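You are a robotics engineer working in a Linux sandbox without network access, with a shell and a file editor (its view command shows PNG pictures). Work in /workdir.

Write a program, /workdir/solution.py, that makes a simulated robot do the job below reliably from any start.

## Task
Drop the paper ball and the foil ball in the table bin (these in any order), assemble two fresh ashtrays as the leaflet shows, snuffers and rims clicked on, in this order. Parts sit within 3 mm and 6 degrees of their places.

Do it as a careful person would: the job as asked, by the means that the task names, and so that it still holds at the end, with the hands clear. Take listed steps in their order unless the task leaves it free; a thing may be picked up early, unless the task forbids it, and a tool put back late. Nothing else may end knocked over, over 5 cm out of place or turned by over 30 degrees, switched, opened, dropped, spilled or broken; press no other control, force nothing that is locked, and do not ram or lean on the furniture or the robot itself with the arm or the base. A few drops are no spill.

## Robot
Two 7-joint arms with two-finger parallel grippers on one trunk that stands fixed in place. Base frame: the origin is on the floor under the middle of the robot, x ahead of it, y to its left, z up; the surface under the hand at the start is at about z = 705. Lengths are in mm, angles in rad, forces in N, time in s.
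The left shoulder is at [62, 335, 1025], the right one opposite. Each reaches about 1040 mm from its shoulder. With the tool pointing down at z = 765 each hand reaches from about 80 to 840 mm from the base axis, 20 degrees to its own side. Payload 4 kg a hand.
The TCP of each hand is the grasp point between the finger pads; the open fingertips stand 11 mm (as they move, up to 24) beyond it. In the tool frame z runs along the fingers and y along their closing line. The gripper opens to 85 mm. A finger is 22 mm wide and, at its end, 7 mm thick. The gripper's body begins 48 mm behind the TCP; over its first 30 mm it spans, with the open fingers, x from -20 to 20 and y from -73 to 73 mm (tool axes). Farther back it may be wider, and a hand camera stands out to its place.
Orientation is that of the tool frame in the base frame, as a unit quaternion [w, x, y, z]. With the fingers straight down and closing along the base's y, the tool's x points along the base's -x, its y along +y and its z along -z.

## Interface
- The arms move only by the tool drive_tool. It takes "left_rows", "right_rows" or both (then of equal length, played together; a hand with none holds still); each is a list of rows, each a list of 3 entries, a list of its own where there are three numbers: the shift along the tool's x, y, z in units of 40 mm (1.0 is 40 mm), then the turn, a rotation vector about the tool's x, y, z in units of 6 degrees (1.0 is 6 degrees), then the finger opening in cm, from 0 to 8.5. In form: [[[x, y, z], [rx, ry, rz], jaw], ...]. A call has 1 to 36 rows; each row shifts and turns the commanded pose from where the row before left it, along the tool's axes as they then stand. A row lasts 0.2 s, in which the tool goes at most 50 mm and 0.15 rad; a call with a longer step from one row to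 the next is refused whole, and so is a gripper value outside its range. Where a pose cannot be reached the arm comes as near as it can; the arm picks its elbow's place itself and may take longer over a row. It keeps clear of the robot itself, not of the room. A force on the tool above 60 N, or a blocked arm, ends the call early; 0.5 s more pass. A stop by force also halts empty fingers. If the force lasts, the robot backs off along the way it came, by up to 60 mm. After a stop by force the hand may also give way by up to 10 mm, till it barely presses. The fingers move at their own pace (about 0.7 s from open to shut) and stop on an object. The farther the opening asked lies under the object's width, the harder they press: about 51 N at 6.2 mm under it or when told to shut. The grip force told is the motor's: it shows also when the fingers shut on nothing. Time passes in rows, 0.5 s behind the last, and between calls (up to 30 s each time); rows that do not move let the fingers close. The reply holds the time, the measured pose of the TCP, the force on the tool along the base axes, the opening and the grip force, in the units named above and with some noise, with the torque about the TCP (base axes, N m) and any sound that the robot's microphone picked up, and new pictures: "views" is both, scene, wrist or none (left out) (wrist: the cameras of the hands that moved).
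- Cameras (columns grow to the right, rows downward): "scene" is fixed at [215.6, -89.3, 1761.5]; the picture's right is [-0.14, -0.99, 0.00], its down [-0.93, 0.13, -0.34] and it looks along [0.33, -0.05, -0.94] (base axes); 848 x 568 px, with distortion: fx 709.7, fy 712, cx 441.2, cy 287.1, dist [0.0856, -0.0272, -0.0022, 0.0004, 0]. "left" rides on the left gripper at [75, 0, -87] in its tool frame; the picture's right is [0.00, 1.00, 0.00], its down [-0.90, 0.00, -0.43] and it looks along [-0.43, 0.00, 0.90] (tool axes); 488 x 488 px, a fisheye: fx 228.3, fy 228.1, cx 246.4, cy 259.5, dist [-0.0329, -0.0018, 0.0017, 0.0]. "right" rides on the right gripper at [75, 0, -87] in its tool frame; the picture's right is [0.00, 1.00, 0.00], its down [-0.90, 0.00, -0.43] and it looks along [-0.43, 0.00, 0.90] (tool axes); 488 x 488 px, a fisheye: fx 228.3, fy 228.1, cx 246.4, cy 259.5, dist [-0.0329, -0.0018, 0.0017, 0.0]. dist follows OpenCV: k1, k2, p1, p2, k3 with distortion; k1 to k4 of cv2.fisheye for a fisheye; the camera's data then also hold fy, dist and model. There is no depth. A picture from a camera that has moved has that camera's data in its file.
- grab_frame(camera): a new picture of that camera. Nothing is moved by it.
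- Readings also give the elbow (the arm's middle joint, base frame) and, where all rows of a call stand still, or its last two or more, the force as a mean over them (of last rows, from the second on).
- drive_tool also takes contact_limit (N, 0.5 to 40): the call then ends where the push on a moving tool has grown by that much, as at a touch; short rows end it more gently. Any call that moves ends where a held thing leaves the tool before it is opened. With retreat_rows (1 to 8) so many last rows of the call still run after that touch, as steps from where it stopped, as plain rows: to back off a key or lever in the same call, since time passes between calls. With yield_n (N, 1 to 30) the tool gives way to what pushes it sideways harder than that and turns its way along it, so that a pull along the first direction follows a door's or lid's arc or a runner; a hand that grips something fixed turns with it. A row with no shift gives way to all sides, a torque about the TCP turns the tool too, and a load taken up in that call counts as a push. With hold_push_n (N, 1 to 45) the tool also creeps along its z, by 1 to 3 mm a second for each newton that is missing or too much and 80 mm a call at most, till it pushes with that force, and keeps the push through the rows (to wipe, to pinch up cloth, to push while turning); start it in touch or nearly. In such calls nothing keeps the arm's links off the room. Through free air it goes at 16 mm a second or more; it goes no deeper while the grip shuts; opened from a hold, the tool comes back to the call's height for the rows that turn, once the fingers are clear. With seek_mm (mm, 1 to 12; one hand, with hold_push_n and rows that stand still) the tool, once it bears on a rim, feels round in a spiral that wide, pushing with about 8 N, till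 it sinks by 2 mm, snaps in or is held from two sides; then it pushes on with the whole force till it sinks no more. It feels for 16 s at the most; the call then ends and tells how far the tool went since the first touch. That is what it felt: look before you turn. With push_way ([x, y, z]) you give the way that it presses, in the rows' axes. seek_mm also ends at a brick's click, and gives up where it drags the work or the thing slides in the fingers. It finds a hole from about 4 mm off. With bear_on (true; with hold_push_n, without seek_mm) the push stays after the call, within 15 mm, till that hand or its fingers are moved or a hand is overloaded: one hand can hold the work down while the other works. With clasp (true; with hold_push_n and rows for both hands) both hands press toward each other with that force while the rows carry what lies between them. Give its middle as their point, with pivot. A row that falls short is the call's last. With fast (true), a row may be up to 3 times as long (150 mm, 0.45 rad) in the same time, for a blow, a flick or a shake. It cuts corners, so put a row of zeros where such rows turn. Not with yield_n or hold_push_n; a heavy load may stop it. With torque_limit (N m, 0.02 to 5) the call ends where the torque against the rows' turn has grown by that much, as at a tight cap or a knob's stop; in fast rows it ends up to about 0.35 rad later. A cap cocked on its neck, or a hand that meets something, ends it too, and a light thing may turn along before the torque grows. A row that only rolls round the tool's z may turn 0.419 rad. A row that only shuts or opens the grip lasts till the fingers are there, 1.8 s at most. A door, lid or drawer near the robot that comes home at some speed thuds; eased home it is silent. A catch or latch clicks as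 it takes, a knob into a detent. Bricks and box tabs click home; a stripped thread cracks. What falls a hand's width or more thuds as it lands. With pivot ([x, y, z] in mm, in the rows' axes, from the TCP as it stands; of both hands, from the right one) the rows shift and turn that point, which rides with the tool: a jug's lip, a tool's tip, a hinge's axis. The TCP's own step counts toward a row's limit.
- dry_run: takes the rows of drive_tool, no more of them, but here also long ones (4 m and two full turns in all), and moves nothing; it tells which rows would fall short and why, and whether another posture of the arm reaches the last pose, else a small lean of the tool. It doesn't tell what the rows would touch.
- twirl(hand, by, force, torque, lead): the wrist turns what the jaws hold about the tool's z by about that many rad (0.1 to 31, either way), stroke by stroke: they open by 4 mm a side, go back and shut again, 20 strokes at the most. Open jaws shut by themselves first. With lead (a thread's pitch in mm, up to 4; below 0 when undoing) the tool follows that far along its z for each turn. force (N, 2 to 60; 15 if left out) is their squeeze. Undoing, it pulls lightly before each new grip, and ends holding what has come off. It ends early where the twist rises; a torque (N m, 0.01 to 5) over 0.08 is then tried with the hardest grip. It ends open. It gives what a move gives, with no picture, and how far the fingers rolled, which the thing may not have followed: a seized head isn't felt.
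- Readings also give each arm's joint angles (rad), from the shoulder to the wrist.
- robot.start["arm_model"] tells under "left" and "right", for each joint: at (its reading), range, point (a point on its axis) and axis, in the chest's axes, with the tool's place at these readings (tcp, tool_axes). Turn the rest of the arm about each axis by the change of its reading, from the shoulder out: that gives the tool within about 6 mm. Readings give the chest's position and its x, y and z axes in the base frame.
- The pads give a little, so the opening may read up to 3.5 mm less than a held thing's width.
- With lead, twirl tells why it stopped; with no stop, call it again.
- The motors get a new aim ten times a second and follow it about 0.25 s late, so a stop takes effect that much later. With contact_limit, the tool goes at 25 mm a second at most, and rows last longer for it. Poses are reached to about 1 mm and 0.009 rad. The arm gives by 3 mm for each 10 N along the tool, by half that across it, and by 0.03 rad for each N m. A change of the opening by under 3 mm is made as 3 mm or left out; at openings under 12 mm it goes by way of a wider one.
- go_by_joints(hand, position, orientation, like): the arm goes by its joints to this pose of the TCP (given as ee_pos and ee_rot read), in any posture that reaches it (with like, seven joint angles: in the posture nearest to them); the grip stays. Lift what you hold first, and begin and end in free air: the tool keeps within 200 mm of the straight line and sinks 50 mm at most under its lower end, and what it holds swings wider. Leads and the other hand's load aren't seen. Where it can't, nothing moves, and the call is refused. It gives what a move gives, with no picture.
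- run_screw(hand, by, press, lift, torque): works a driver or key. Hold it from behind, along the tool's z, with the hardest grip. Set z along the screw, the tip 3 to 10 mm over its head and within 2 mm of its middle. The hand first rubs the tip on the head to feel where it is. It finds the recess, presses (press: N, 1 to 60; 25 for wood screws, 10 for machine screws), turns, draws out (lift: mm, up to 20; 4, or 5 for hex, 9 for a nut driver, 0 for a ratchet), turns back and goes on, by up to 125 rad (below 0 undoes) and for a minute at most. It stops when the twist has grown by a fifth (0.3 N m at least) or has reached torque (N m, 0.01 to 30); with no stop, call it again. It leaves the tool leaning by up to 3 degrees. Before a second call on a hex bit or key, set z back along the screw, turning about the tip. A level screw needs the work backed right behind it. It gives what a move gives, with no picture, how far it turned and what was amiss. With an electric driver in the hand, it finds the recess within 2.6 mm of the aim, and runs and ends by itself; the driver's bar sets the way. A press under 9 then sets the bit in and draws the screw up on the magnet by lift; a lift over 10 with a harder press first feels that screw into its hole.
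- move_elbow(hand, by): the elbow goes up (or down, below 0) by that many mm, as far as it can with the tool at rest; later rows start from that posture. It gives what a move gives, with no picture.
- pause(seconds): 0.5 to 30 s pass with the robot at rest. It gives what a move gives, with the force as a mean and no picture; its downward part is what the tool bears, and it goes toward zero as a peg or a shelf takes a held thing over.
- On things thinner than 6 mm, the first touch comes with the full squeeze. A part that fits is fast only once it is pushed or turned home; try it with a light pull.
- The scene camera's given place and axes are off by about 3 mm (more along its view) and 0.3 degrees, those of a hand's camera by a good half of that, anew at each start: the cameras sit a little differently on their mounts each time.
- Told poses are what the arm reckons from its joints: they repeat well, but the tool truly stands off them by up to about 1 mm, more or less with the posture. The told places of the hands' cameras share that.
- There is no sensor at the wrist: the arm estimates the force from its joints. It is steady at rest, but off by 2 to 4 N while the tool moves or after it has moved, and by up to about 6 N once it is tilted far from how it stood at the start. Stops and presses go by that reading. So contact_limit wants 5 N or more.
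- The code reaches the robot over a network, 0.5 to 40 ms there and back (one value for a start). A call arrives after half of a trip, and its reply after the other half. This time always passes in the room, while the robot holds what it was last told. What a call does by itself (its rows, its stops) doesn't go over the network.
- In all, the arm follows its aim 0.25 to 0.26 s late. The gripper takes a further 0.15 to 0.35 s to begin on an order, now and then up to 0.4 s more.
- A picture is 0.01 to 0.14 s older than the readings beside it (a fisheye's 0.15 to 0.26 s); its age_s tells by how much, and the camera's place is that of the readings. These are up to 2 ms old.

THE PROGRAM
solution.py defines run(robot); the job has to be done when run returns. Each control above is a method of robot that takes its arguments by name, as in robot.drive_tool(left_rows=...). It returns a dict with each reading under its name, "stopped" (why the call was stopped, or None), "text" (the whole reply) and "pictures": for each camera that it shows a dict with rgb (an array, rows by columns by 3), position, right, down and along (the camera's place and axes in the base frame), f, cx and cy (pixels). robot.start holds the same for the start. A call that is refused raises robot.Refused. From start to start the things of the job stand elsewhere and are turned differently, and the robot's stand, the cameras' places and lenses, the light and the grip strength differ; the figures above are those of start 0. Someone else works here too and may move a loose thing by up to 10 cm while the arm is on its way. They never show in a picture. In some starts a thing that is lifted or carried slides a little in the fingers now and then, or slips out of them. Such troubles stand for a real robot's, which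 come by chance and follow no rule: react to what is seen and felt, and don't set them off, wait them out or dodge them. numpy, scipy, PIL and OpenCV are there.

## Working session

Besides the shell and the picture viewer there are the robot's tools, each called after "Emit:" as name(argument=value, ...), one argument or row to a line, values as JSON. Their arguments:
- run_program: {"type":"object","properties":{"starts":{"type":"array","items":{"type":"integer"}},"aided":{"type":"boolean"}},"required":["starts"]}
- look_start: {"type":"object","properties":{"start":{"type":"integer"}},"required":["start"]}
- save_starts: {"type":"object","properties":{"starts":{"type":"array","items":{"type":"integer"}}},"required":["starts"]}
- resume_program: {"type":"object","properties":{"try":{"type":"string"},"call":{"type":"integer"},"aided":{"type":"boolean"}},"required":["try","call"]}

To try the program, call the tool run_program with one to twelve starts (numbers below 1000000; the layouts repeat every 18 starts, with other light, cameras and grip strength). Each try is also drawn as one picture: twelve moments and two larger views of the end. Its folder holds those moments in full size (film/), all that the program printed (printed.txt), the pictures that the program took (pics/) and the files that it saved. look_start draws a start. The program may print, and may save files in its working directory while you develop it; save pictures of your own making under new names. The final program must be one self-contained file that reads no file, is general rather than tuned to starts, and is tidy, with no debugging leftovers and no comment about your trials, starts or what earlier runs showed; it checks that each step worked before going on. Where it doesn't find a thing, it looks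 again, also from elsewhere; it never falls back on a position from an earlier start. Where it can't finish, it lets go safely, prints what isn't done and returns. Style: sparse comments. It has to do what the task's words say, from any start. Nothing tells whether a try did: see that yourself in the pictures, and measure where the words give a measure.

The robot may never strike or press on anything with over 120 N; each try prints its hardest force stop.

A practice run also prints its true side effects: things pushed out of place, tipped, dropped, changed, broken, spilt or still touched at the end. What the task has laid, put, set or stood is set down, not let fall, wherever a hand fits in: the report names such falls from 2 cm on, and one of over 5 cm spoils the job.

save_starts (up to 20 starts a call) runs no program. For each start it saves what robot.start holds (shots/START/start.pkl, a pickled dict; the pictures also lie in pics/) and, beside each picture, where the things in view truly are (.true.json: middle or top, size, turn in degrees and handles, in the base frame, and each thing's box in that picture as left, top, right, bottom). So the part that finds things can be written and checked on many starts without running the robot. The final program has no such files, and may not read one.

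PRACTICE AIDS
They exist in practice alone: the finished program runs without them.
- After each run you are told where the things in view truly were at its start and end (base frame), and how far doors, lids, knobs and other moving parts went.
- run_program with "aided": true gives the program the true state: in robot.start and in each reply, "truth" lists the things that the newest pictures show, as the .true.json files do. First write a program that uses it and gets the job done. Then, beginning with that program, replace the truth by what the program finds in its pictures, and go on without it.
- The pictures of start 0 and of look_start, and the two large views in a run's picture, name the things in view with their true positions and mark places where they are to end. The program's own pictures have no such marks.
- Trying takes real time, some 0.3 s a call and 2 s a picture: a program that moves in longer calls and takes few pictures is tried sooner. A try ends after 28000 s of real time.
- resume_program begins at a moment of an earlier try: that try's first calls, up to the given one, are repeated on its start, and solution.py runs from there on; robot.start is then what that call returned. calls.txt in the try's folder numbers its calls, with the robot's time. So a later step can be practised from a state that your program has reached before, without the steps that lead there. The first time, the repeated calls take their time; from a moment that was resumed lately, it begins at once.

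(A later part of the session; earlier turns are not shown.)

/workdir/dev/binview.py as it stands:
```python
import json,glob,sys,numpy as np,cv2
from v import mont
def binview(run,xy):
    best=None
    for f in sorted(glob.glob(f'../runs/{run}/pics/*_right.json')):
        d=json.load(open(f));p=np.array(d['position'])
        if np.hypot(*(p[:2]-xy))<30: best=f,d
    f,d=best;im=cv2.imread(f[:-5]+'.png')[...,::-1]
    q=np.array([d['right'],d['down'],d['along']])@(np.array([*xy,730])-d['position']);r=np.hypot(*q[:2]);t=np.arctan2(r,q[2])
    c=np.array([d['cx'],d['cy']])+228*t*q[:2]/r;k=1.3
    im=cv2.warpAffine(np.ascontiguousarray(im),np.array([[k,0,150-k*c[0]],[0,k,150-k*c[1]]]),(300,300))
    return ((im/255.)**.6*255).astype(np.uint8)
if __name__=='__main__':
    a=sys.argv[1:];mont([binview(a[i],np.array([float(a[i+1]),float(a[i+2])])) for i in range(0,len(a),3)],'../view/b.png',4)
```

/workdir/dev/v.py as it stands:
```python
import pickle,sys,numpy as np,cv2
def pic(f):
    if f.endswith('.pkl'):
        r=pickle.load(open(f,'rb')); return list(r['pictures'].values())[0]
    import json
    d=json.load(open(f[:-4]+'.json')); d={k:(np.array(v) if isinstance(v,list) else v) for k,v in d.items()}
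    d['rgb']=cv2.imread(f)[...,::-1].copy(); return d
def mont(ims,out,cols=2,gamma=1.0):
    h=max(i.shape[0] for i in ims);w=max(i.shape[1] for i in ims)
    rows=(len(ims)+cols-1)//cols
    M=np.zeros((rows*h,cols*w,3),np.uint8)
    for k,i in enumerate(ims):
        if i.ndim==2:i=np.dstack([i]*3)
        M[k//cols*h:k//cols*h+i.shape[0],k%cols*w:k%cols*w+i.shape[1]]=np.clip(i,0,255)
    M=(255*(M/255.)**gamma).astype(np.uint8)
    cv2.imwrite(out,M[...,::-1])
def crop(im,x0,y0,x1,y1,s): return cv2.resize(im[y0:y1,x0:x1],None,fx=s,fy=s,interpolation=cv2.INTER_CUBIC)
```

Emit:
run_program(
  starts=[234,235,236,237,238,239,246,248,249,251,267,285],
)

```text
start 234: the program ran to its end; ended at 589 s after 421 calls; force stops 0; side effects: none; picture: runs/030_start234/film.png
truly, at the start (base frame, mm): paper ball middle [677.0, -50.0, 720.0], turned -92.0 degrees; table bin middle [683.0, -288.0, 755.0], turned -87.0 degrees; foil ball middle [643.0, -178.0, 716.0], turned -17.0 degrees; ashtray stand middle [493.0, -90.0, 716.0], turned -81.0 degrees; steel dish middle [436.0, 141.0, 730.0], turned -92.0 degrees; black liner middle [577.0, 154.0, 731.0], turned 0.0 degrees; steel grate middle [558.0, 269.0, 720.0], turned -92.0 degrees; steel dish middle [440.0, -302.0, 730.0], turned -90.0 degrees; black liner middle [558.0, -302.0, 731.0], turned -90.0 degrees; steel grate middle [558.0, -434.0, 720.0], turned -90.0 degrees; brass snuffer middle [515.0, 87.0, 722.0], turned 88.0 degrees; notched rim middle [443.0, 273.0, 720.0], turned 178.0 degrees; brass snuffer middle [517.0, -513.0, 714.0], turned -4.0 degrees; notched rim middle [443.0, -434.0, 720.0], turned 180.0 degrees; green parts board middle [498.0, -368.0, 709.0], turned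 -90.0 degrees; ashtray middle [698.0, -497.0, 724.0], turned -166.0 degrees
truly, at the end (base frame, mm): paper ball middle [682.0, -294.0, 721.0], turned -154.0 degrees; table bin middle [683.0, -288.0, 755.0], turned -87.0 degrees; foil ball middle [708.0, -307.0, 720.0], turned -84.0 degrees; ashtray stand middle [493.0, -90.0, 716.0], turned -81.0 degrees; steel dish middle [485.0, -35.0, 738.0], turned 178.0 degrees; black liner middle [486.0, -35.0, 743.0], turned -80.0 degrees; steel grate middle [486.0, -35.0, 748.0], turned 99.0 degrees; steel dish middle [503.0, -145.0, 738.0], turned -51.0 degrees; black liner middle [503.0, -144.0, 743.0], turned 0.0 degrees; steel grate middle [503.0, -144.0, 748.0], turned -81.0 degrees; brass snuffer middle [486.0, -35.0, 764.0], turned 18.0 degrees; notched rim middle [485.0, -35.0, 757.0], turned 162.0 degrees; brass snuffer middle [503.0, -144.0, 764.0], turned -55.0 degrees; notched rim middle [503.0, -145.0, 757.0], turned -83.0 degrees; green parts board middle [496.0, 205.0, 709.0], turned -92.0 degrees; green parts board middle [498.0, -368.0, 709.0], turned -90.0 degrees

start 235: the program ran to its end; ended at 575 s after 416 calls; force stops 0; side effects: none; picture: runs/030_start235/film.png
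truly, at the start (base frame, mm): paper ball middle [755.0, -70.0, 720.0], turned -76.0 degrees; table bin middle [726.0, -280.0, 755.0], turned -86.0 degrees; foil ball middle [748.0, -127.0, 720.0], turned 45.0 degrees; ashtray stand middle [581.0, -104.0, 716.0], turned -87.0 degrees; steel dish middle [493.0, 85.0, 730.0], turned -15.0 degrees; black liner middle [608.0, 102.0, 731.0], turned -90.0 degrees; steel grate middle [633.0, 252.0, 720.0], turned 44.0 degrees; steel dish middle [483.0, -297.0, 730.0], turned -91.0 degrees; black liner middle [601.0, -299.0, 731.0], turned -91.0 degrees; steel grate middle [599.0, -431.0, 720.0], turned -91.0 degrees; brass snuffer middle [534.0, 201.0, 722.0], turned -15.0 degrees; notched rim middle [483.0, 292.0, 719.0], turned 174.0 degrees; brass snuffer middle [544.0, -364.0, 722.0], turned 179.0 degrees; notched rim middle [452.0, -430.0, 720.0], turned -158.0 degrees; green parts board middle [540.0, -364.0, 709.0], turned -91.0 degrees; ashtray middle [748.0, -497.0, 724.0], turned -166.0 degrees
truly, at the end (base frame, mm): table bin middle [726.0, -280.0, 755.0], turned -86.0 degrees; foil ball middle [721.0, -296.0, 719.0], turned -116.0 degrees; ashtray stand middle [581.0, -104.0, 716.0], turned -87.0 degrees; steel dish middle [579.0, -48.0, 738.0], turned -105.0 degrees; black liner middle [580.0, -49.0, 743.0], turned -171.0 degrees; steel grate middle [580.0, -49.0, 748.0], turned -87.0 degrees; steel dish middle [585.0, -160.0, 738.0], turned -49.0 degrees; black liner middle [585.0, -160.0, 743.0], turned 10.0 degrees; steel grate middle [586.0, -160.0, 748.0], turned -87.0 degrees; brass snuffer middle [580.0, -49.0, 764.0], turned -105.0 degrees; notched rim middle [579.0, -48.0, 757.0], turned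 34.0 degrees; brass snuffer middle [585.0, -160.0, 764.0], turned -90.0 degrees; notched rim middle [585.0, -160.0, 757.0], turned -88.0 degrees; green parts board middle [548.0, 168.0, 709.0], turned -90.0 degrees; green parts board middle [540.0, -364.0, 709.0], turned -91.0 degrees; ashtray middle [748.0, -497.0, 724.0], turned -166.0 degrees

start 236: the program ran to its end; ended at 643 s after 451 calls; force stops 0; side effects: none; picture: runs/030_start236/film.png
truly, at the start (base frame, mm): paper ball middle [639.0, 138.0, 720.0], turned -98.0 degrees; table bin middle [629.0, -103.0, 755.0], turned -86.0 degrees; foil ball middle [591.0, 13.0, 716.0], turned -47.0 degrees; ashtray stand middle [480.0, 110.0, 716.0], turned -88.0 degrees; steel dish middle [372.0, 360.0, 730.0], turned 103.0 degrees; black liner middle [565.0, 299.0, 730.0], turned 169.0 degrees; steel grate middle [548.0, 410.0, 720.0], turned 163.0 degrees; steel dish middle [367.0, -92.0, 730.0], turned 54.0 degrees; black liner middle [508.0, -102.0, 731.0], turned -90.0 degrees; steel grate middle [508.0, -234.0, 720.0], turned -90.0 degrees; brass snuffer middle [390.0, 228.0, 714.0], turned 175.0 degrees; notched rim middle [424.0, 483.0, 720.0], turned 169.0 degrees; brass snuffer middle [489.0, -316.0, 714.0], turned 0.0 degrees; notched rim middle [393.0, -234.0, 720.0], turned 180.0 degrees; green parts board middle [448.0, -168.0, 709.0], turned -90.0 degrees
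truly, at the end (base frame, mm): table bin middle [629.0, -103.0, 755.0], turned -86.0 degrees; ashtray stand middle [479.0, 111.0, 716.0], turned -88.0 degrees; steel dish middle [478.0, 166.0, 738.0], turned -29.0 degrees; black liner middle [478.0, 167.0, 743.0], turned 80.0 degrees; steel grate middle [478.0, 167.0, 748.0], turned 93.0 degrees; steel dish middle [481.0, 55.0, 738.0], turned 72.0 degrees; black liner middle [481.0, 56.0, 743.0], turned -21.0 degrees; steel grate middle [481.0, 56.0, 748.0], turned -90.0 degrees; brass snuffer middle [478.0, 167.0, 764.0], turned -153.0 degrees; notched rim middle [478.0, 166.0, 757.0], turned 33.0 degrees; brass snuffer middle [481.0, 56.0, 764.0], turned 99.0 degrees; notched rim middle [481.0, 55.0, 757.0], turned -88.0 degrees; green parts board middle [448.0, -168.0, 709.0], turned -90.0 degrees; green parts board middle [448.0, 365.0, 709.0], turned -90.0 degrees; ashtray middle [648.0, -297.0, 724.0], turned -166.0 degrees; sponge middle [650.0, 580.0, 721.0]

start 237: the program ran to its end; ended at 506 s after 355 calls; force stops 0; side effects: none; picture: runs/030_start237/film.png
truly, at the start (base frame, mm): paper ball middle [575.0, -94.0, 720.0], turned -90.0 degrees; table bin middle [579.0, -279.0, 755.0], turned -85.0 degrees; foil ball middle [633.0, -186.0, 716.0], turned 102.0 degrees; ashtray stand middle [420.0, -97.0, 716.0], turned 81.0 degrees; steel dish middle [340.0, 102.0, 730.0], turned -90.0 degrees; black liner middle [509.0, 114.0, 731.0], turned 93.0 degrees; steel grate middle [453.0, 267.0, 720.0], turned -8.0 degrees; steel dish middle [313.0, -317.0, 730.0], turned -46.0 degrees; black liner middle [458.0, -302.0, 731.0], turned -90.0 degrees; steel grate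 middle [458.0, -434.0, 720.0], turned -90.0 degrees; brass snuffer middle [402.0, 168.0, 722.0], turned -180.0 degrees; notched rim middle [343.0, 234.0, 720.0], turned -180.0 degrees; brass snuffer middle [402.0, -368.0, 722.0], turned -180.0 degrees; notched rim middle [321.0, -479.0, 719.0], turned -128.0 degrees; green parts board middle [398.0, -368.0, 709.0], turned -90.0 degrees; ashtray middle [598.0, -497.0, 724.0], turned -166.0 degrees
truly, at the end (base frame, mm): paper ball middle [584.0, -263.0, 720.0], turned -137.0 degrees; table bin middle [579.0, -279.0, 755.0], turned -85.0 degrees; foil ball middle [565.0, -250.0, 720.0], turned 33.0 degrees; ashtray stand middle [420.0, -97.0, 716.0], turned 81.0 degrees; steel dish middle [429.0, -42.0, 738.0], turned -170.0 degrees; black liner middle [429.0, -43.0, 743.0], turned 13.0 degrees; steel grate middle [429.0, -43.0, 748.0], turned -99.0 degrees; steel dish middle [411.0, -151.0, 738.0], turned -26.0 degrees; black liner middle [412.0, -150.0, 743.0], turned -10.0 degrees; steel grate middle [412.0, -151.0, 748.0], turned 81.0 degrees; brass snuffer middle [429.0, -43.0, 764.0], turned 110.0 degrees; notched rim middle [429.0, -42.0, 757.0], turned 141.0 degrees; brass snuffer middle [412.0, -150.0, 764.0], turned -100.0 degrees; notched rim middle [411.0, -151.0, 757.0], turned 19.0 degrees; green parts board middle [398.0, -368.0, 709.0], turned -90.0 degrees; green parts board middle [398.0, 168.0, 709.0], turned -90.0 degrees

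start 238: the program ran to its end; ended at 523 s after 379 calls; force stops 0; side effects: none; picture: runs/030_start238/film.png
truly, at the start (base frame, mm): paper ball middle [744.0, 41.0, 720.0], turned -90.0 degrees; table bin middle [732.0, -162.0, 755.0], turned -91.0 degrees; foil ball middle [739.0, -30.0, 720.0], turned 25.0 degrees; ashtray stand middle [581.0, 8.0, 716.0], turned -93.0 degrees; steel dish middle [478.0, 212.0, 730.0], turned -90.0 degrees; black liner middle [624.0, 201.0, 731.0], turned -160.0 degrees; steel grate middle [648.0, 354.0, 719.0], turned -69.0 degrees; steel dish middle [490.0, -202.0, 730.0], turned -90.0 degrees; black liner middle [608.0, -202.0, 731.0], turned -90.0 degrees; steel grate middle [597.0, -390.0, 720.0], turned 85.0 degrees; brass snuffer middle [540.0, 278.0, 722.0], turned 180.0 degrees; notched rim middle [481.0, 344.0, 720.0], turned 180.0 degrees; brass snuffer middle [552.0, -268.0, 722.0], turned 180.0 degrees; notched rim middle [469.0, -372.0, 719.0], turned -180.0 degrees; green parts board middle [548.0, -268.0, 709.0], turned -90.0 degrees; green parts board middle [536.0, 278.0, 709.0], turned -90.0 degrees
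truly, at the end (base frame, mm): paper ball middle [709.0, -181.0, 721.0], turned 40.0 degrees; table bin middle [732.0, -162.0, 755.0], turned -91.0 degrees; foil ball middle [736.0, -145.0, 722.0], turned 67.0 degrees; ashtray stand middle [581.0, 8.0, 716.0], turned -93.0 degrees; steel dish middle [584.0, 63.0, 738.0], turned 158.0 degrees; black liner middle [585.0, 63.0, 743.0], turned 109.0 degrees; steel grate middle [585.0, 63.0, 748.0], turned -92.0 degrees; steel dish middle [578.0, -47.0, 738.0], turned -58.0 degrees; black liner middle [578.0, -47.0, 743.0], turned 0.0 degrees; steel grate middle [578.0, -47.0, 748.0], turned 85.0 degrees; brass snuffer middle [585.0, 63.0, 764.0], turned 74.0 degrees; notched rim middle [584.0, 63.0, 757.0], turned 146.0 degrees; brass snuffer middle [578.0, -47.0, 764.0], turned -90.0 degrees; notched rim middle [578.0, -47.0, 757.0], turned -94.0 degrees; green parts board middle [536.0, 278.0, 709.0], turned -90.0 degrees; green parts board middle [548.0, -268.0, 709.0], turned -90.0 degrees

start 239: the program ran to its end; ended at 549 s after 380 calls; force stops 0; side effects: none; picture: runs/030_start239/film.png
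truly, at the start (base frame, mm): paper ball middle [742.0, -91.0, 720.0], turned -90.0 degrees; table bin middle [734.0, -298.0, 755.0], turned -88.0 degrees; foil ball middle [756.0, -136.0, 720.0], turned 127.0 degrees; ashtray stand middle [573.0, -100.0, 716.0], turned -90.0 degrees; steel dish middle [490.0, 102.0, 730.0], turned -90.0 degrees; black liner middle [641.0, 121.0, 731.0], turned 162.0 degrees; steel grate middle [608.0, 290.0, 720.0], turned -5.0 degrees; steel dish middle [493.0, -315.0, 730.0], turned 20.0 degrees; black liner middle [617.0, -271.0, 731.0], turned 86.0 degrees; steel grate middle [608.0, -434.0, 720.0], turned -90.0 degrees; brass snuffer middle [461.0, 174.0, 722.0], turned -117.0 degrees; notched rim middle [489.0, 263.0, 720.0], turned -160.0 degrees; brass snuffer middle [633.0, -358.0, 722.0], turned -22.0 degrees; notched rim middle [462.0, -496.0, 718.0], turned -123.0 degrees; green parts board middle [548.0, -368.0, 709.0], turned -90.0 degrees; green parts board middle [548.0, 168.0, 709.0], turned -90.0 degrees
truly, at the end (base frame, mm): paper ball middle [760.0, -277.0, 720.0], turned 110.0 degrees; table bin middle [734.0, -298.0, 755.0], turned -88.0 degrees; foil ball middle [717.0, -314.0, 721.0], turned 138.0 degrees; ashtray stand middle [573.0, -100.0, 716.0], turned -90.0 degrees; steel dish middle [574.0, -45.0, 738.0], turned 179.0 degrees; black liner middle [575.0, -45.0, 743.0], turned 84.0 degrees; steel grate middle [575.0, -45.0, 748.0], turned -90.0 degrees; steel dish middle [574.0, -155.0, 738.0], turned 69.0 degrees; black liner middle [574.0, -155.0, 743.0], turned 167.0 degrees; steel grate middle [574.0, -155.0, 748.0], turned 90.0 degrees; brass snuffer middle [575.0, -45.0, 764.0], turned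 162.0 degrees; notched rim middle [574.0, -45.0, 757.0], turned 149.0 degrees; brass snuffer middle [574.0, -155.0, 764.0], turned 68.0 degrees; notched rim middle [574.0, -155.0, 757.0], turned 31.0 degrees; green parts board middle [548.0, 168.0, 709.0], turned -90.0 degrees; green parts board middle [548.0, -368.0, 709.0], turned -90.0 degrees

start 246: the program ran to its end; ended at 527 s after 380 calls; force stops 0; side effects: none; picture: runs/030_start246/film.png
truly, at the start (base frame, mm): paper ball middle [577.0, 14.0, 720.0], turned -77.0 degrees; table bin middle [631.0, -167.0, 755.0], turned -86.0 degrees; foil ball middle [565.0, -34.0, 720.0], turned 19.0 degrees; ashtray stand middle [428.0, -5.0, 716.0], turned -90.0 degrees; steel dish middle [390.0, 202.0, 730.0], turned -90.0 degrees; black liner middle [532.0, 221.0, 731.0], turned -31.0 degrees; steel grate middle [546.0, 355.0, 720.0], turned 61.0 degrees; steel dish middle [379.0, -224.0, 730.0], turned -87.0 degrees; black liner middle [491.0, -201.0, 731.0], turned -165.0 degrees; steel grate middle [498.0, -393.0, 720.0], turned 2.0 degrees; brass snuffer middle [452.0, 268.0, 722.0], turned 180.0 degrees; notched rim middle [402.0, 370.0, 720.0], turned 27.0 degrees; brass snuffer middle [533.0, -273.0, 722.0], turned 12.0 degrees; notched rim middle [371.0, -400.0, 719.0], turned 4.0 degrees; green parts board middle [441.0, -287.0, 709.0], turned -87.0 degrees; shallow used ashtray middle [583.0, -11.0, 717.0], turned -77.0 degrees
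truly, at the end (base frame, mm): paper ball middle [633.0, -173.0, 721.0], turned -140.0 degrees; table bin middle [631.0, -167.0, 755.0], turned -86.0 degrees; foil ball middle [641.0, -198.0, 720.0], turned 45.0 degrees; ashtray stand middle [410.0, -29.0, 716.0], turned -90.0 degrees; steel dish middle [411.0, 26.0, 738.0], turned 159.0 degrees; black liner middle [412.0, 26.0, 743.0], turned -122.0 degrees; steel grate middle [411.0, 26.0, 748.0], turned -91.0 degrees; steel dish middle [412.0, -85.0, 738.0], turned -67.0 degrees; black liner middle [412.0, -85.0, 743.0], turned -85.0 degrees; steel grate middle [412.0, -85.0, 748.0], turned 89.0 degrees; brass snuffer middle [412.0, 26.0, 764.0], turned 89.0 degrees; notched rim middle [411.0, 26.0, 757.0], turned -89.0 degrees; brass snuffer middle [412.0, -85.0, 764.0], turned 102.0 degrees; notched rim middle [412.0, -85.0, 757.0], turned 151.0 degrees; green parts board middle [448.0, 268.0, 709.0], turned -90.0 degrees; green parts board middle [441.0, -287.0, 709.0], turned -87.0 degrees

start 248: the program ran to its end; ended at 542 s after 380 calls; force stops 0; side effects: none; picture: runs/030_start248/film.png
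truly, at the start (base frame, mm): paper ball middle [752.0, -121.0, 720.0], turned -58.0 degrees; table bin middle [730.0, -309.0, 755.0], turned -89.0 degrees; foil ball middle [691.0, -120.0, 716.0], turned -163.0 degrees; ashtray stand middle [523.0, -109.0, 716.0], turned -90.0 degrees; steel dish middle [490.0, 102.0, 730.0], turned -90.0 degrees; black liner middle [662.0, 99.0, 730.0], turned 146.0 degrees; steel grate middle [640.0, 287.0, 720.0], turned -178.0 degrees; steel dish middle [486.0, -305.0, 730.0], turned -89.0 degrees; black liner middle [604.0, -304.0, 731.0], turned -89.0 degrees; steel grate middle [606.0, -436.0, 720.0], turned -89.0 degrees; brass snuffer middle [465.0, 175.0, 722.0], turned -46.0 degrees; notched rim middle [486.0, 301.0, 719.0], turned 15.0 degrees; brass snuffer middle [549.0, -370.0, 722.0], turned -179.0 degrees; notched rim middle [478.0, -468.0, 720.0], turned -26.0 degrees; green parts board middle [548.0, 168.0, 709.0], turned -90.0 degrees
truly, at the end (base frame, mm): paper ball middle [718.0, -341.0, 718.0], turned 2.0 degrees; table bin middle [730.0, -309.0, 755.0], turned -89.0 degrees; foil ball middle [740.0, -298.0, 721.0], turned 113.0 degrees; ashtray stand middle [524.0, -109.0, 716.0], turned -90.0 degrees; steel dish middle [524.0, -53.0, 738.0], turned 178.0 degrees; black liner middle [525.0, -54.0, 743.0], turned 65.0 degrees; steel grate middle [525.0, -54.0, 748.0], turned 88.0 degrees; steel dish middle [525.0, -164.0, 738.0], turned 32.0 degrees; black liner middle [524.0, -164.0, 743.0], turned 2.0 degrees; steel grate middle [524.0, -164.0, 748.0], turned 91.0 degrees; brass snuffer middle [525.0, -54.0, 764.0], turned -127.0 degrees; notched rim middle [524.0, -53.0, 757.0], turned -91.0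 degrees; brass snuffer middle [524.0, -164.0, 764.0], turned -90.0 degrees; notched rim middle [525.0, -164.0, 757.0], turned 32.0 degrees; green parts board middle [548.0, 168.0, 709.0], turned -90.0 degrees; green parts board middle [545.0, -370.0, 709.0], turned -89.0 degrees

start 249: the program ran to its end; ended at 669 s after 452 calls; force stops 0; side effects: none; picture: runs/030_start249/film.png
truly, at the start (base frame, mm): paper ball middle [559.0, 10.0, 720.0], turned -101.0 degrees; table bin middle [574.0, -200.0, 755.0], turned -93.0 degrees; foil ball middle [647.0, 19.0, 716.0], turned 167.0 degrees; ashtray stand middle [400.0, 4.0, 716.0], turned -90.0 degrees; steel dish middle [340.0, 202.0, 730.0], turned -90.0 degrees; black liner middle [458.0, 202.0, 731.0], turned -90.0 degrees; steel grate middle [505.0, 314.0, 720.0], turned 160.0 degrees; steel dish middle [336.0, -190.0, 730.0], turned -91.0 degrees; black liner middle [454.0, -191.0, 731.0], turned -91.0 degrees; steel grate middle [452.0, -323.0, 720.0], turned -91.0 degrees; brass snuffer middle [437.0, 410.0, 714.0], turned -5.0 degrees; notched rim middle [328.0, 331.0, 720.0], turned -68.0 degrees; brass snuffer middle [368.0, -273.0, 722.0], turned -140.0 degrees; notched rim middle [316.0, -386.0, 718.0], turned -3.0 degrees; green parts board middle [398.0, 268.0, 709.0], turned -90.0 degrees; green parts board middle [393.0, -256.0, 709.0], turned -91.0 degrees
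truly, at the end (base frame, mm): paper ball middle [586.0, -170.0, 718.0], turned 171.0 degrees; table bin middle [574.0, -200.0, 755.0], turned -93.0 degrees; foil ball middle [561.0, -220.0, 720.0], turned 19.0 degrees; ashtray stand middle [400.0, 4.0, 716.0], turned -90.0 degrees; steel dish middle [400.0, 59.0, 738.0], turned 180.0 degrees; black liner middle [399.0, 60.0, 743.0], turned -170.0 degrees; steel grate middle [400.0, 60.0, 748.0], turned 90.0 degrees; steel dish middle [401.0, -52.0, 738.0], turned 0.0 degrees; black liner middle [402.0, -52.0, 743.0], turned -10.0 degrees; steel grate middle [402.0, -52.0, 748.0], turned -89.0 degrees; brass snuffer middle [399.0, 60.0, 764.0], turned 161.0 degrees; notched rim middle [400.0, 59.0, 757.0], turned 150.0 degrees; brass snuffer middle [402.0, -52.0, 764.0], turned -51.0 degrees; notched rim middle [401.0, -52.0, 757.0], turned 153.0 degrees; green parts board middle [398.0, 268.0, 709.0], turned -90.0 degrees; green parts board middle [393.0, -256.0, 709.0], turned -91.0 degrees

start 251: the program ran to its end; ended at 553 s after 384 calls; force stops 0; side effects: none; picture: runs/030_start251/film.png
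truly, at the start (base frame, mm): paper ball middle [751.0, -42.0, 720.0], turned -61.0 degrees; table bin middle [729.0, -235.0, 755.0], turned -92.0 degrees; foil ball middle [777.0, -87.0, 720.0], turned -61.0 degrees; ashtray stand middle [557.0, -52.0, 716.0], turned -88.0 degrees; steel dish middle [474.0, 140.0, 730.0], turned 86.0 degrees; black liner middle [605.0, 137.0, 731.0], turned 154.0 degrees; steel grate middle [642.0, 289.0, 720.0], turned -88.0 degrees; steel dish middle [490.0, -252.0, 730.0], turned -90.0 degrees; black liner middle [608.0, -252.0, 731.0], turned -90.0 degrees; steel grate middle [608.0, -384.0, 720.0], turned -90.0 degrees; brass snuffer middle [583.0, 214.0, 722.0], turned -176.0 degrees; notched rim middle [454.0, 351.0, 718.0], turned 149.0 degrees; brass snuffer middle [506.0, -340.0, 722.0], turned 53.0 degrees; notched rim middle [493.0, -439.0, 720.0], turned -1.0 degrees; green parts board middle [548.0, -318.0, 709.0], turned -90.0 degrees; green parts board middle [536.0, 222.0, 709.0], turned -89.0 degrees
truly, at the end (base frame, mm): paper ball middle [747.0, -264.0, 720.0], turned 62.0 degrees; table bin middle [729.0, -235.0, 755.0], turned -92.0 degrees; ashtray stand middle [557.0, -52.0, 716.0], turned -88.0 degrees; steel dish middle [556.0, 4.0, 738.0], turned -17.0 degrees; black liner middle [557.0, 4.0, 743.0], turned 74.0 degrees; steel grate middle [557.0, 4.0, 748.0], turned 92.0 degrees; steel dish middle [560.0, -107.0, 738.0], turned 20.0 degrees; black liner middle [561.0, -107.0, 743.0], turned -2.0 degrees; steel grate middle [561.0, -106.0, 748.0], turned -87.0 degrees; brass snuffer middle [557.0, 4.0, 764.0], turned 92.0 degrees; notched rim middle [556.0, 4.0, 757.0], turned 33.0 degrees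; brass snuffer middle [561.0, -107.0, 764.0], turned 144.0 degrees; notched rim middle [560.0, -107.0, 757.0], turned 33.0 degrees; green parts board middle [536.0, 222.0, 709.0], turned -89.0 degrees; green parts board middle [548.0, -318.0, 709.0], turned -90.0 degrees; ashtray middle [748.0, -447.0, 724.0], turned -166.0 degrees

start 267: the program ran to its end; ended at 622 s after 429 calls; force stops 0; side effects: none; picture: runs/030_start267/film.png
truly, at the start (base frame, mm): paper ball middle [559.0, 10.0, 720.0], turned -101.0 degrees; table bin middle [574.0, -200.0, 755.0], turned -93.0 degrees; foil ball middle [647.0, 19.0, 716.0], turned 167.0 degrees; ashtray stand middle [400.0, 4.0, 716.0], turned -90.0 degrees; steel dish middle [340.0, 202.0, 730.0], turned -90.0 degrees; black liner middle [458.0, 202.0, 731.0], turned -90.0 degrees; steel grate middle [505.0, 314.0, 720.0], turned 160.0 degrees; steel dish middle [336.0, -190.0, 730.0], turned -91.0 degrees; black liner middle [454.0, -191.0, 731.0], turned -91.0 degrees; steel grate middle [452.0, -323.0, 720.0], turned -91.0 degrees; brass snuffer middle [437.0, 410.0, 714.0], turned -5.0 degrees; notched rim middle [328.0, 331.0, 720.0], turned -68.0 degrees; brass snuffer middle [368.0, -273.0, 722.0], turned -140.0 degrees; notched rim middle [316.0, -386.0, 718.0], turned -3.0 degrees; green parts board middle [393.0, -256.0, 709.0], turned -91.0 degrees; paper scrap middle [604.0, -387.0, 715.0], its own corners [[611.0, -367.0, 717.0], [583.0, -383.0, 709.0], [598.0, -404.0, 710.0], [621.0, -388.0, 710.0]], 100% lying open
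truly, at the end (base frame, mm): paper ball middle [569.0, -168.0, 718.0], turned 150.0 degrees; table bin middle [574.0, -200.0, 755.0], turned -93.0 degrees; foil ball middle [598.0, -223.0, 720.0], turned -160.0 degrees; ashtray stand middle [400.0, 4.0, 716.0], turned -90.0 degrees; steel dish middle [400.0, 60.0, 738.0], turned 170.0 degrees; black liner middle [401.0, 59.0, 743.0], turned -119.0 degrees; steel grate middle [401.0, 59.0, 748.0], turned 89.0 degrees; steel dish middle [401.0, -52.0, 738.0], turned -61.0 degrees; black liner middle [402.0, -52.0, 743.0], turned -10.0 degrees; steel grate middle [401.0, -52.0, 748.0], turned -90.0 degrees; brass snuffer middle [401.0, 59.0, 764.0], turned 160.0 degrees; notched rim middle [400.0, 60.0, 757.0], turned 152.0 degrees; brass snuffer middle [402.0, -52.0, 764.0], turned -48.0 degrees; notched rim middle [401.0, -52.0, 757.0], turned 151.0 degrees; green parts board middle [398.0, 268.0, 709.0], turned -90.0 degrees; green parts board middle [393.0, -256.0, 709.0], turned -91.0 degrees

start 285: the program ran to its end; ended at 615 s after 422 calls; force stops 0; side effects: none; picture: runs/030_start285/film.png
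truly, at the start (base frame, mm): paper ball middle [559.0, 10.0, 720.0], turned -101.0 degrees; table bin middle [574.0, -200.0, 755.0], turned -93.0 degrees; foil ball middle [647.0, 19.0, 716.0], turned 167.0 degrees; ashtray stand middle [400.0, 4.0, 716.0], turned -90.0 degrees; steel dish middle [340.0, 202.0, 730.0], turned -90.0 degrees; black liner middle [458.0, 202.0, 731.0], turned -90.0 degrees; steel grate middle [505.0, 314.0, 720.0], turned 160.0 degrees; steel dish middle [336.0, -190.0, 730.0], turned -91.0 degrees; black liner middle [454.0, -191.0, 731.0], turned -91.0 degrees; steel grate middle [452.0, -323.0, 720.0], turned -91.0 degrees; brass snuffer middle [437.0, 410.0, 714.0], turned -5.0 degrees; notched rim middle [328.0, 331.0, 720.0], turned -68.0 degrees; brass snuffer middle [368.0, -273.0, 722.0], turned -140.0 degrees; notched rim middle [316.0, -386.0, 718.0], turned -3.0 degrees; paper tissue middle [625.0, 260.0, 706.0], its own corners [[709.0, 364.0, 706.0], [521.0, 344.0, 705.0], [541.0, 155.0, 706.0], [729.0, 175.0, 706.0]], 100% lying open; green parts board middle [398.0, 268.0, 709.0], turned -90.0 degrees
truly, at the end (base frame, mm): paper ball middle [579.0, -207.0, 721.0], turned -142.0 degrees; table bin middle [574.0, -200.0, 755.0], turned -93.0 degrees; foil ball middle [559.0, -178.0, 720.0], turned -139.0 degrees; ashtray stand middle [400.0, 4.0, 716.0], turned -90.0 degrees; steel dish middle [400.0, 60.0, 738.0], turned 161.0 degrees; black liner middle [401.0, 59.0, 743.0], turned -170.0 degrees; steel grate middle [401.0, 59.0, 748.0], turned 90.0 degrees; steel dish middle [401.0, -52.0, 738.0], turned 1.0 degrees; black liner middle [402.0, -52.0, 743.0], turned -11.0 degrees; steel grate middle [402.0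, -52.0, 748.0], turned -89.0 degrees; brass snuffer middle [401.0, 59.0, 764.0], turned 153.0 degrees; notched rim middle [400.0, 60.0, 757.0], turned 148.0 degrees; brass snuffer middle [402.0, -52.0, 764.0], turned -40.0 degrees; notched rim middle [401.0, -52.0, 757.0], turned 153.0 degrees; green parts board middle [398.0, 268.0, 709.0], turned -90.0 degrees; green parts board middle [393.0, -256.0, 709.0], turned -91.0 degrees
```

```bash
cd /workdir/dev && python3 binview.py 030_start235 726 -280 030_start236 629 -103 030_start251 729 -235; ls ../runs | grep '^030'; for d in ../runs/030_*; do echo "== $d"; cat $d/printed.txt; done; cat t_seq.py; cmp ../solution.py ../solution_v4.py.bak && echo same
```

```text
030_start234
030_start235
030_start236
030_start237
030_start238
030_start239
030_start246
030_start248
030_start249
030_start251
030_start267
030_start285
== ../runs/030_start234
== ../runs/030_start235
== ../runs/030_start236
== ../runs/030_start237
== ../runs/030_start238
== ../runs/030_start239
== ../runs/030_start246
== ../runs/030_start248
== ../runs/030_start249
== ../runs/030_start251
== ../runs/030_start267
== ../runs/030_start285
from data import *
import json
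for d in sorted(glob.glob('../runs/028_*')):
    out=[];last=None
    for f in sorted(glob.glob(d+'/pics/*.json')):
        if f.split('/')[-1].startswith('000'):continue
        side=f.split('_')[-1][0]
        if side!=last: out.append([side,f.split('/')[-1][:3],0]);last=side
        out[-1][2]+=1
    print(d[-3:],' '.join('%s%d'%(a,c) for a,b,c in out),'|',' '.join(b for a,b,c in out[2:]))
same
```

View /workdir/view/b.png

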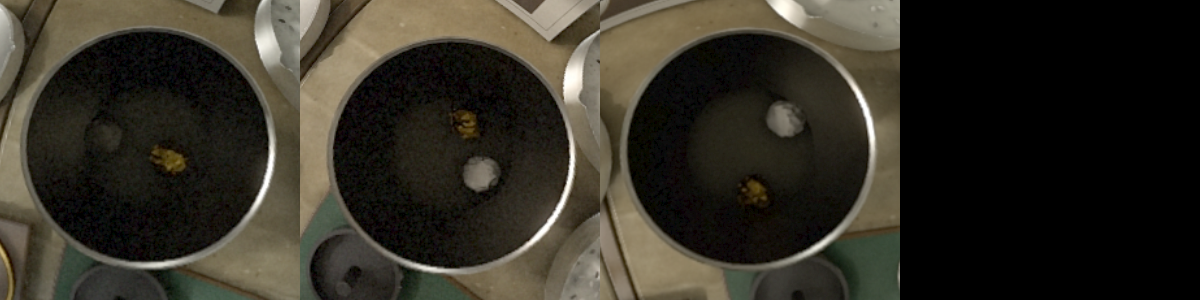

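```bash
cd /workdir/dev && sed -i 's/028_/030_/' t_seq.py && python3 t_seq.py; ls ../runs/030_start246; head -30 ../runs/030_start246/calls.txt; for d in ../runs/030_*; do echo $d $(wc -l < $d/calls.txt); done
```

```text
234 r6 l4 r24 l4 r4 l4 r4 l4 r10 l4 r4 l4 | 047 166 193 222 249 276 303 374 409 441
235 r6 l4 r14 l5 r8 l4 r4 l4 r5 l4 r5 l4 | 047 131 163 213 241 267 295 341 375 430
236 r6 l4 r14 l4 r4 l4 r4 l4 r10 l10 r5 l4 | 047 130 159 188 214 243 270 344 422 468
237 r6 l4 r14 l4 r4 l4 r4 l4 r4 l4 r4 l4 | 047 133 160 187 215 242 267 300 333 369
238 r6 l4 r14 l4 r5 l4 r4 l4 r4 l7 r4 l4 | 047 132 160 190 217 245 271 303 357 392
239 r6 l4 r14 l4 r4 l4 r4 l6 r4 l4 r4 l4 | 047 130 157 186 215 241 292 324 356 391
246 r10 l4 r14 l4 r4 l4 r4 l4 r4 l4 r4 l5 | 062 144 173 199 227 253 279 314 348 382
248 r6 l4 r19 l4 r4 l4 r4 l4 r4 l4 r4 l5 | 047 147 176 202 228 256 281 312 345 381
249 r6 l4 r14 l4 r4 l4 r4 l7 r8 l10 r5 l5 | 047 132 159 186 212 238 285 341 416 459
251 r6 l4 r14 l4 r4 l4 r5 l4 r4 l4 r5 l4 | 047 132 160 188 214 250 276 308 343 397
267 r6 l4 r14 l4 r4 l6 r4 l4 r4 l10 r5 l5 | 047 132 159 188 231 258 286 317 389 434
285 r6 l4 r14 l7 r4 l4 r4 l4 r4 l10 r4 l5 | 047 130 174 202 229 257 285 319 396 428
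calls.txt
film
film.png
pics
printed.txt
solution.py
1 6.5 s go_by_joints
2 14.0 s go_by_joints
3 17.0 s drive_tool
4 17.7 s drive_tool
5 17.7 s grab_frame
6 19.7 s drive_tool
7 20.4 s drive_tool
8 20.4 s grab_frame
9 24.1 s drive_tool
10 24.8 s drive_tool
11 24.8 s grab_frame
12 28.7 s drive_tool
13 29.4 s drive_tool
14 29.4 s grab_frame
15 33.4 s drive_tool
16 34.1 s drive_tool
17 34.1 s grab_frame
18 39.3 s drive_tool
19 40.0 s drive_tool
20 40.0 s grab_frame
21 43.1 s drive_tool
22 43.8 s drive_tool
23 43.8 s grab_frame
24 47.8 s drive_tool
25 48.5 s drive_tool
26 48.5 s grab_frame
27 52.4 s drive_tool
28 53.1 s drive_tool
29 53.1 s grab_frame
30 58.2 s drive_tool
../runs/030_start234 421
../runs/030_start235 416
../runs/030_start236 451
../runs/030_start237 355
../runs/030_start238 379
../runs/030_start239 380
../runs/030_start246 380
../runs/030_start248 380
../runs/030_start249 452
../runs/030_start251 384
../runs/030_start267 429
../runs/030_start285 422
```

```bash
cd /workdir && grep -n "^def \|^class \|    def " solution.py | head -150
```

```text
41:def unit(v):
45:def turn(rotvec):
49:def swing(a, b):
57:def heading(angle):
61:def circle(n):
65:def bearing(v):
69:def wrap(angle, period=2 * np.pi):
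73:def apart(a, b):
77:def degrees_between(a, b):
81:def at_height(p, z):
85:def ramp(x, low, high):
89:class Thing:
92:    def __init__(self, kind, foot, axis=UP, score=0.0, mark=np.zeros(3)):
101:    def place(self, local):
104:    def moved(self, rot, shift):
107:    def distance(self, points, origin=None):
120:    def hull(self, n=24):
124:    def cage(self):
129:class Stand:
132:    def __init__(self, centre, angle, score=0.0):
136:    def distance(self, points):
142:class Bounds:
145:    def __init__(self, back, middle):
148:    def distance(self, points):
153:def corner_gap(a, b):
157:def tip_reach(opening):
161:def hand_blocks(opening):
178:def block_points(block, spacing):
188:def white_of(rgb):
194:def yellowness(c):
199:def greenness(c):
203:def tint(c):
207:def likeness(c, colour):
220:def contrast(c, kind):
234:class View:
237:    def __init__(self, picture, white, mount, pose, opening):
249:    def hide(self, points):
254:    def remount(self, mount):
259:    def from_hand(self, pose):
266:    def project(self, points):
274:    def pixels(self, uv):
280:    def sample(self, points):
283:    def plan(self, centre, half, step):
289:    def polar(self, thing, radii, height, n=72):
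293:    def share(self, thing, radii, height, colour):
298:def outline(view, thing):
322:def find_edges(view, thing, window):
344:def fit(views, start, slack=(10, 10, 5), lean=0.15, windows=(6, 4, 2.5, 2)):
348:    def posed(q):
361:        def misses(q):
380:def calibrate(views, stand):
385:    def misses(q):
397:def peaks(score, floor, spacing, most):
403:def disc_mean(values, inner, outer):
410:def roundness(value, free, radius):
423:def hole_pattern(view, grate):
439:def notch_pattern(view, rim):
455:def read_mark(view, thing):
464:def looks_right(view, thing):
480:def find_round(view, kind, centre, half, foot=None, most=3):
500:def find_askew(view, kind, prop):
515:def stripes(value, weight):
523:def around_cells(values, radius, n):
528:def gold_thing(view, point, foil):
532:    def fitted(kind, foot, axis=UP):
548:def find_gold(view, centre, half, foil=True):
563:def upside_down(view, snuffer):
570:def narrow_bore(view, snuffer):
581:def find_paper(view, centre, half, least=0.3):
603:def shows_in_bin(view, tub, kind):
612:class Felt:
615:    def __init__(self, view):
625:    def free_spots(self, radius):
629:    def distance(self, points):
643:class Mishap(Exception):
647:class Stuck(Exception):
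651:def attitude(yaw, lean=np.zeros(3)):
656:def shifted(pose, by):
660:def in_hand(thing, pose):
664:class Hand:
665:    def __init__(self, robot, side):
675:    def read(self, reply):
684:    def azimuth(self, position):
687:    def angles(self, pose):
693:    def strain(self, pose):
707:    def path(self, poses, step, swivel=0.14):
716:    def rows(self, poses, step, swivel=0.14):
722:    def drive(self, rows, **options):
727:    def rest(self, rows=1, **options):
730:    def grip(self, opening):
734:    def move(self, *poses, within=4.0):
748:    def feel(self, pose, step=2.0, limit=6.0):
752:    def rise(self, by):
755:    def back_off(self, by):
758:    def look(self):
766:    def take(self, thing):
769:    def held(self):
772:    def bulk(self, opening, spacing, more=()):
780:    def laden(self):
783:    def pinches(self):
786:    def cramped(self):
789:    def unfold(self):
820:def cheapest(options, more):
830:def clash(a, b):
839:class Table:
842:    def __init__(self):
847:    def seat(self, side, z=SEAT):
850:    def stacks(self):
853:    def obstacles(self, skip=None):
857:    def support(self, thing):
863:    def off_walls(self, thing):
872:    def settle(self, thing):
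880:    def in_sight(self, thing, view):
884:    def crowding(self, poses, bulk, room, skip=None):
900:    def choose(self, hand, options, bulk, room, skip=None):
902:        def effort(pose):
913:    def travel(self, hand, goal, within=4.0):
924:    def look_down(self, hand, point, height, rots=None):
937:    def remember(self, thing):
946:    def expect(self, thing):
950:    def forget(self, thing):
953:    def note(self, view):
966:    def note_askew(self, hand, view, kind):
977:    def small_things(self, view, centre, half):
987:    def reachable(self, hand, kinds):
992:    def best(self, hand, kinds):
993:        def merit(t):
1001:    def locate(self, hand, kinds, height=185):
1032:    def landmark(self, side):
1036:    def see_stand(self, view):
1038:        def sightings(side):
1053:    def find_stand(self, hand):
1061:    def tune_camera(self, hand):
1073:    def survey(self, hand, x, y, height=290):
1076:    def park(self, hand):
1081:def attitudes(hand, point):
1089:def ball_grips(hand, ball):
1100:def part_grips(thing):
1111:def leaning_grip(snuffer, lean, yaw=0.0):
1118:def straight_grips(snuffer):
1128:def upright_poses(load, foot, yaws):
1134:def reach_round(hand, pose, thing):
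1141:def lower_into(hand, pose, part):
1152:class Job:
1153:    def __init__(self, robot):
1157:    def prepare(self):
1170:    def release(self, hand):
1176:    def set_down(self, hand):
1200:    def recover(self, hand):
1211:    def persist(self, hand, step, kind):
```

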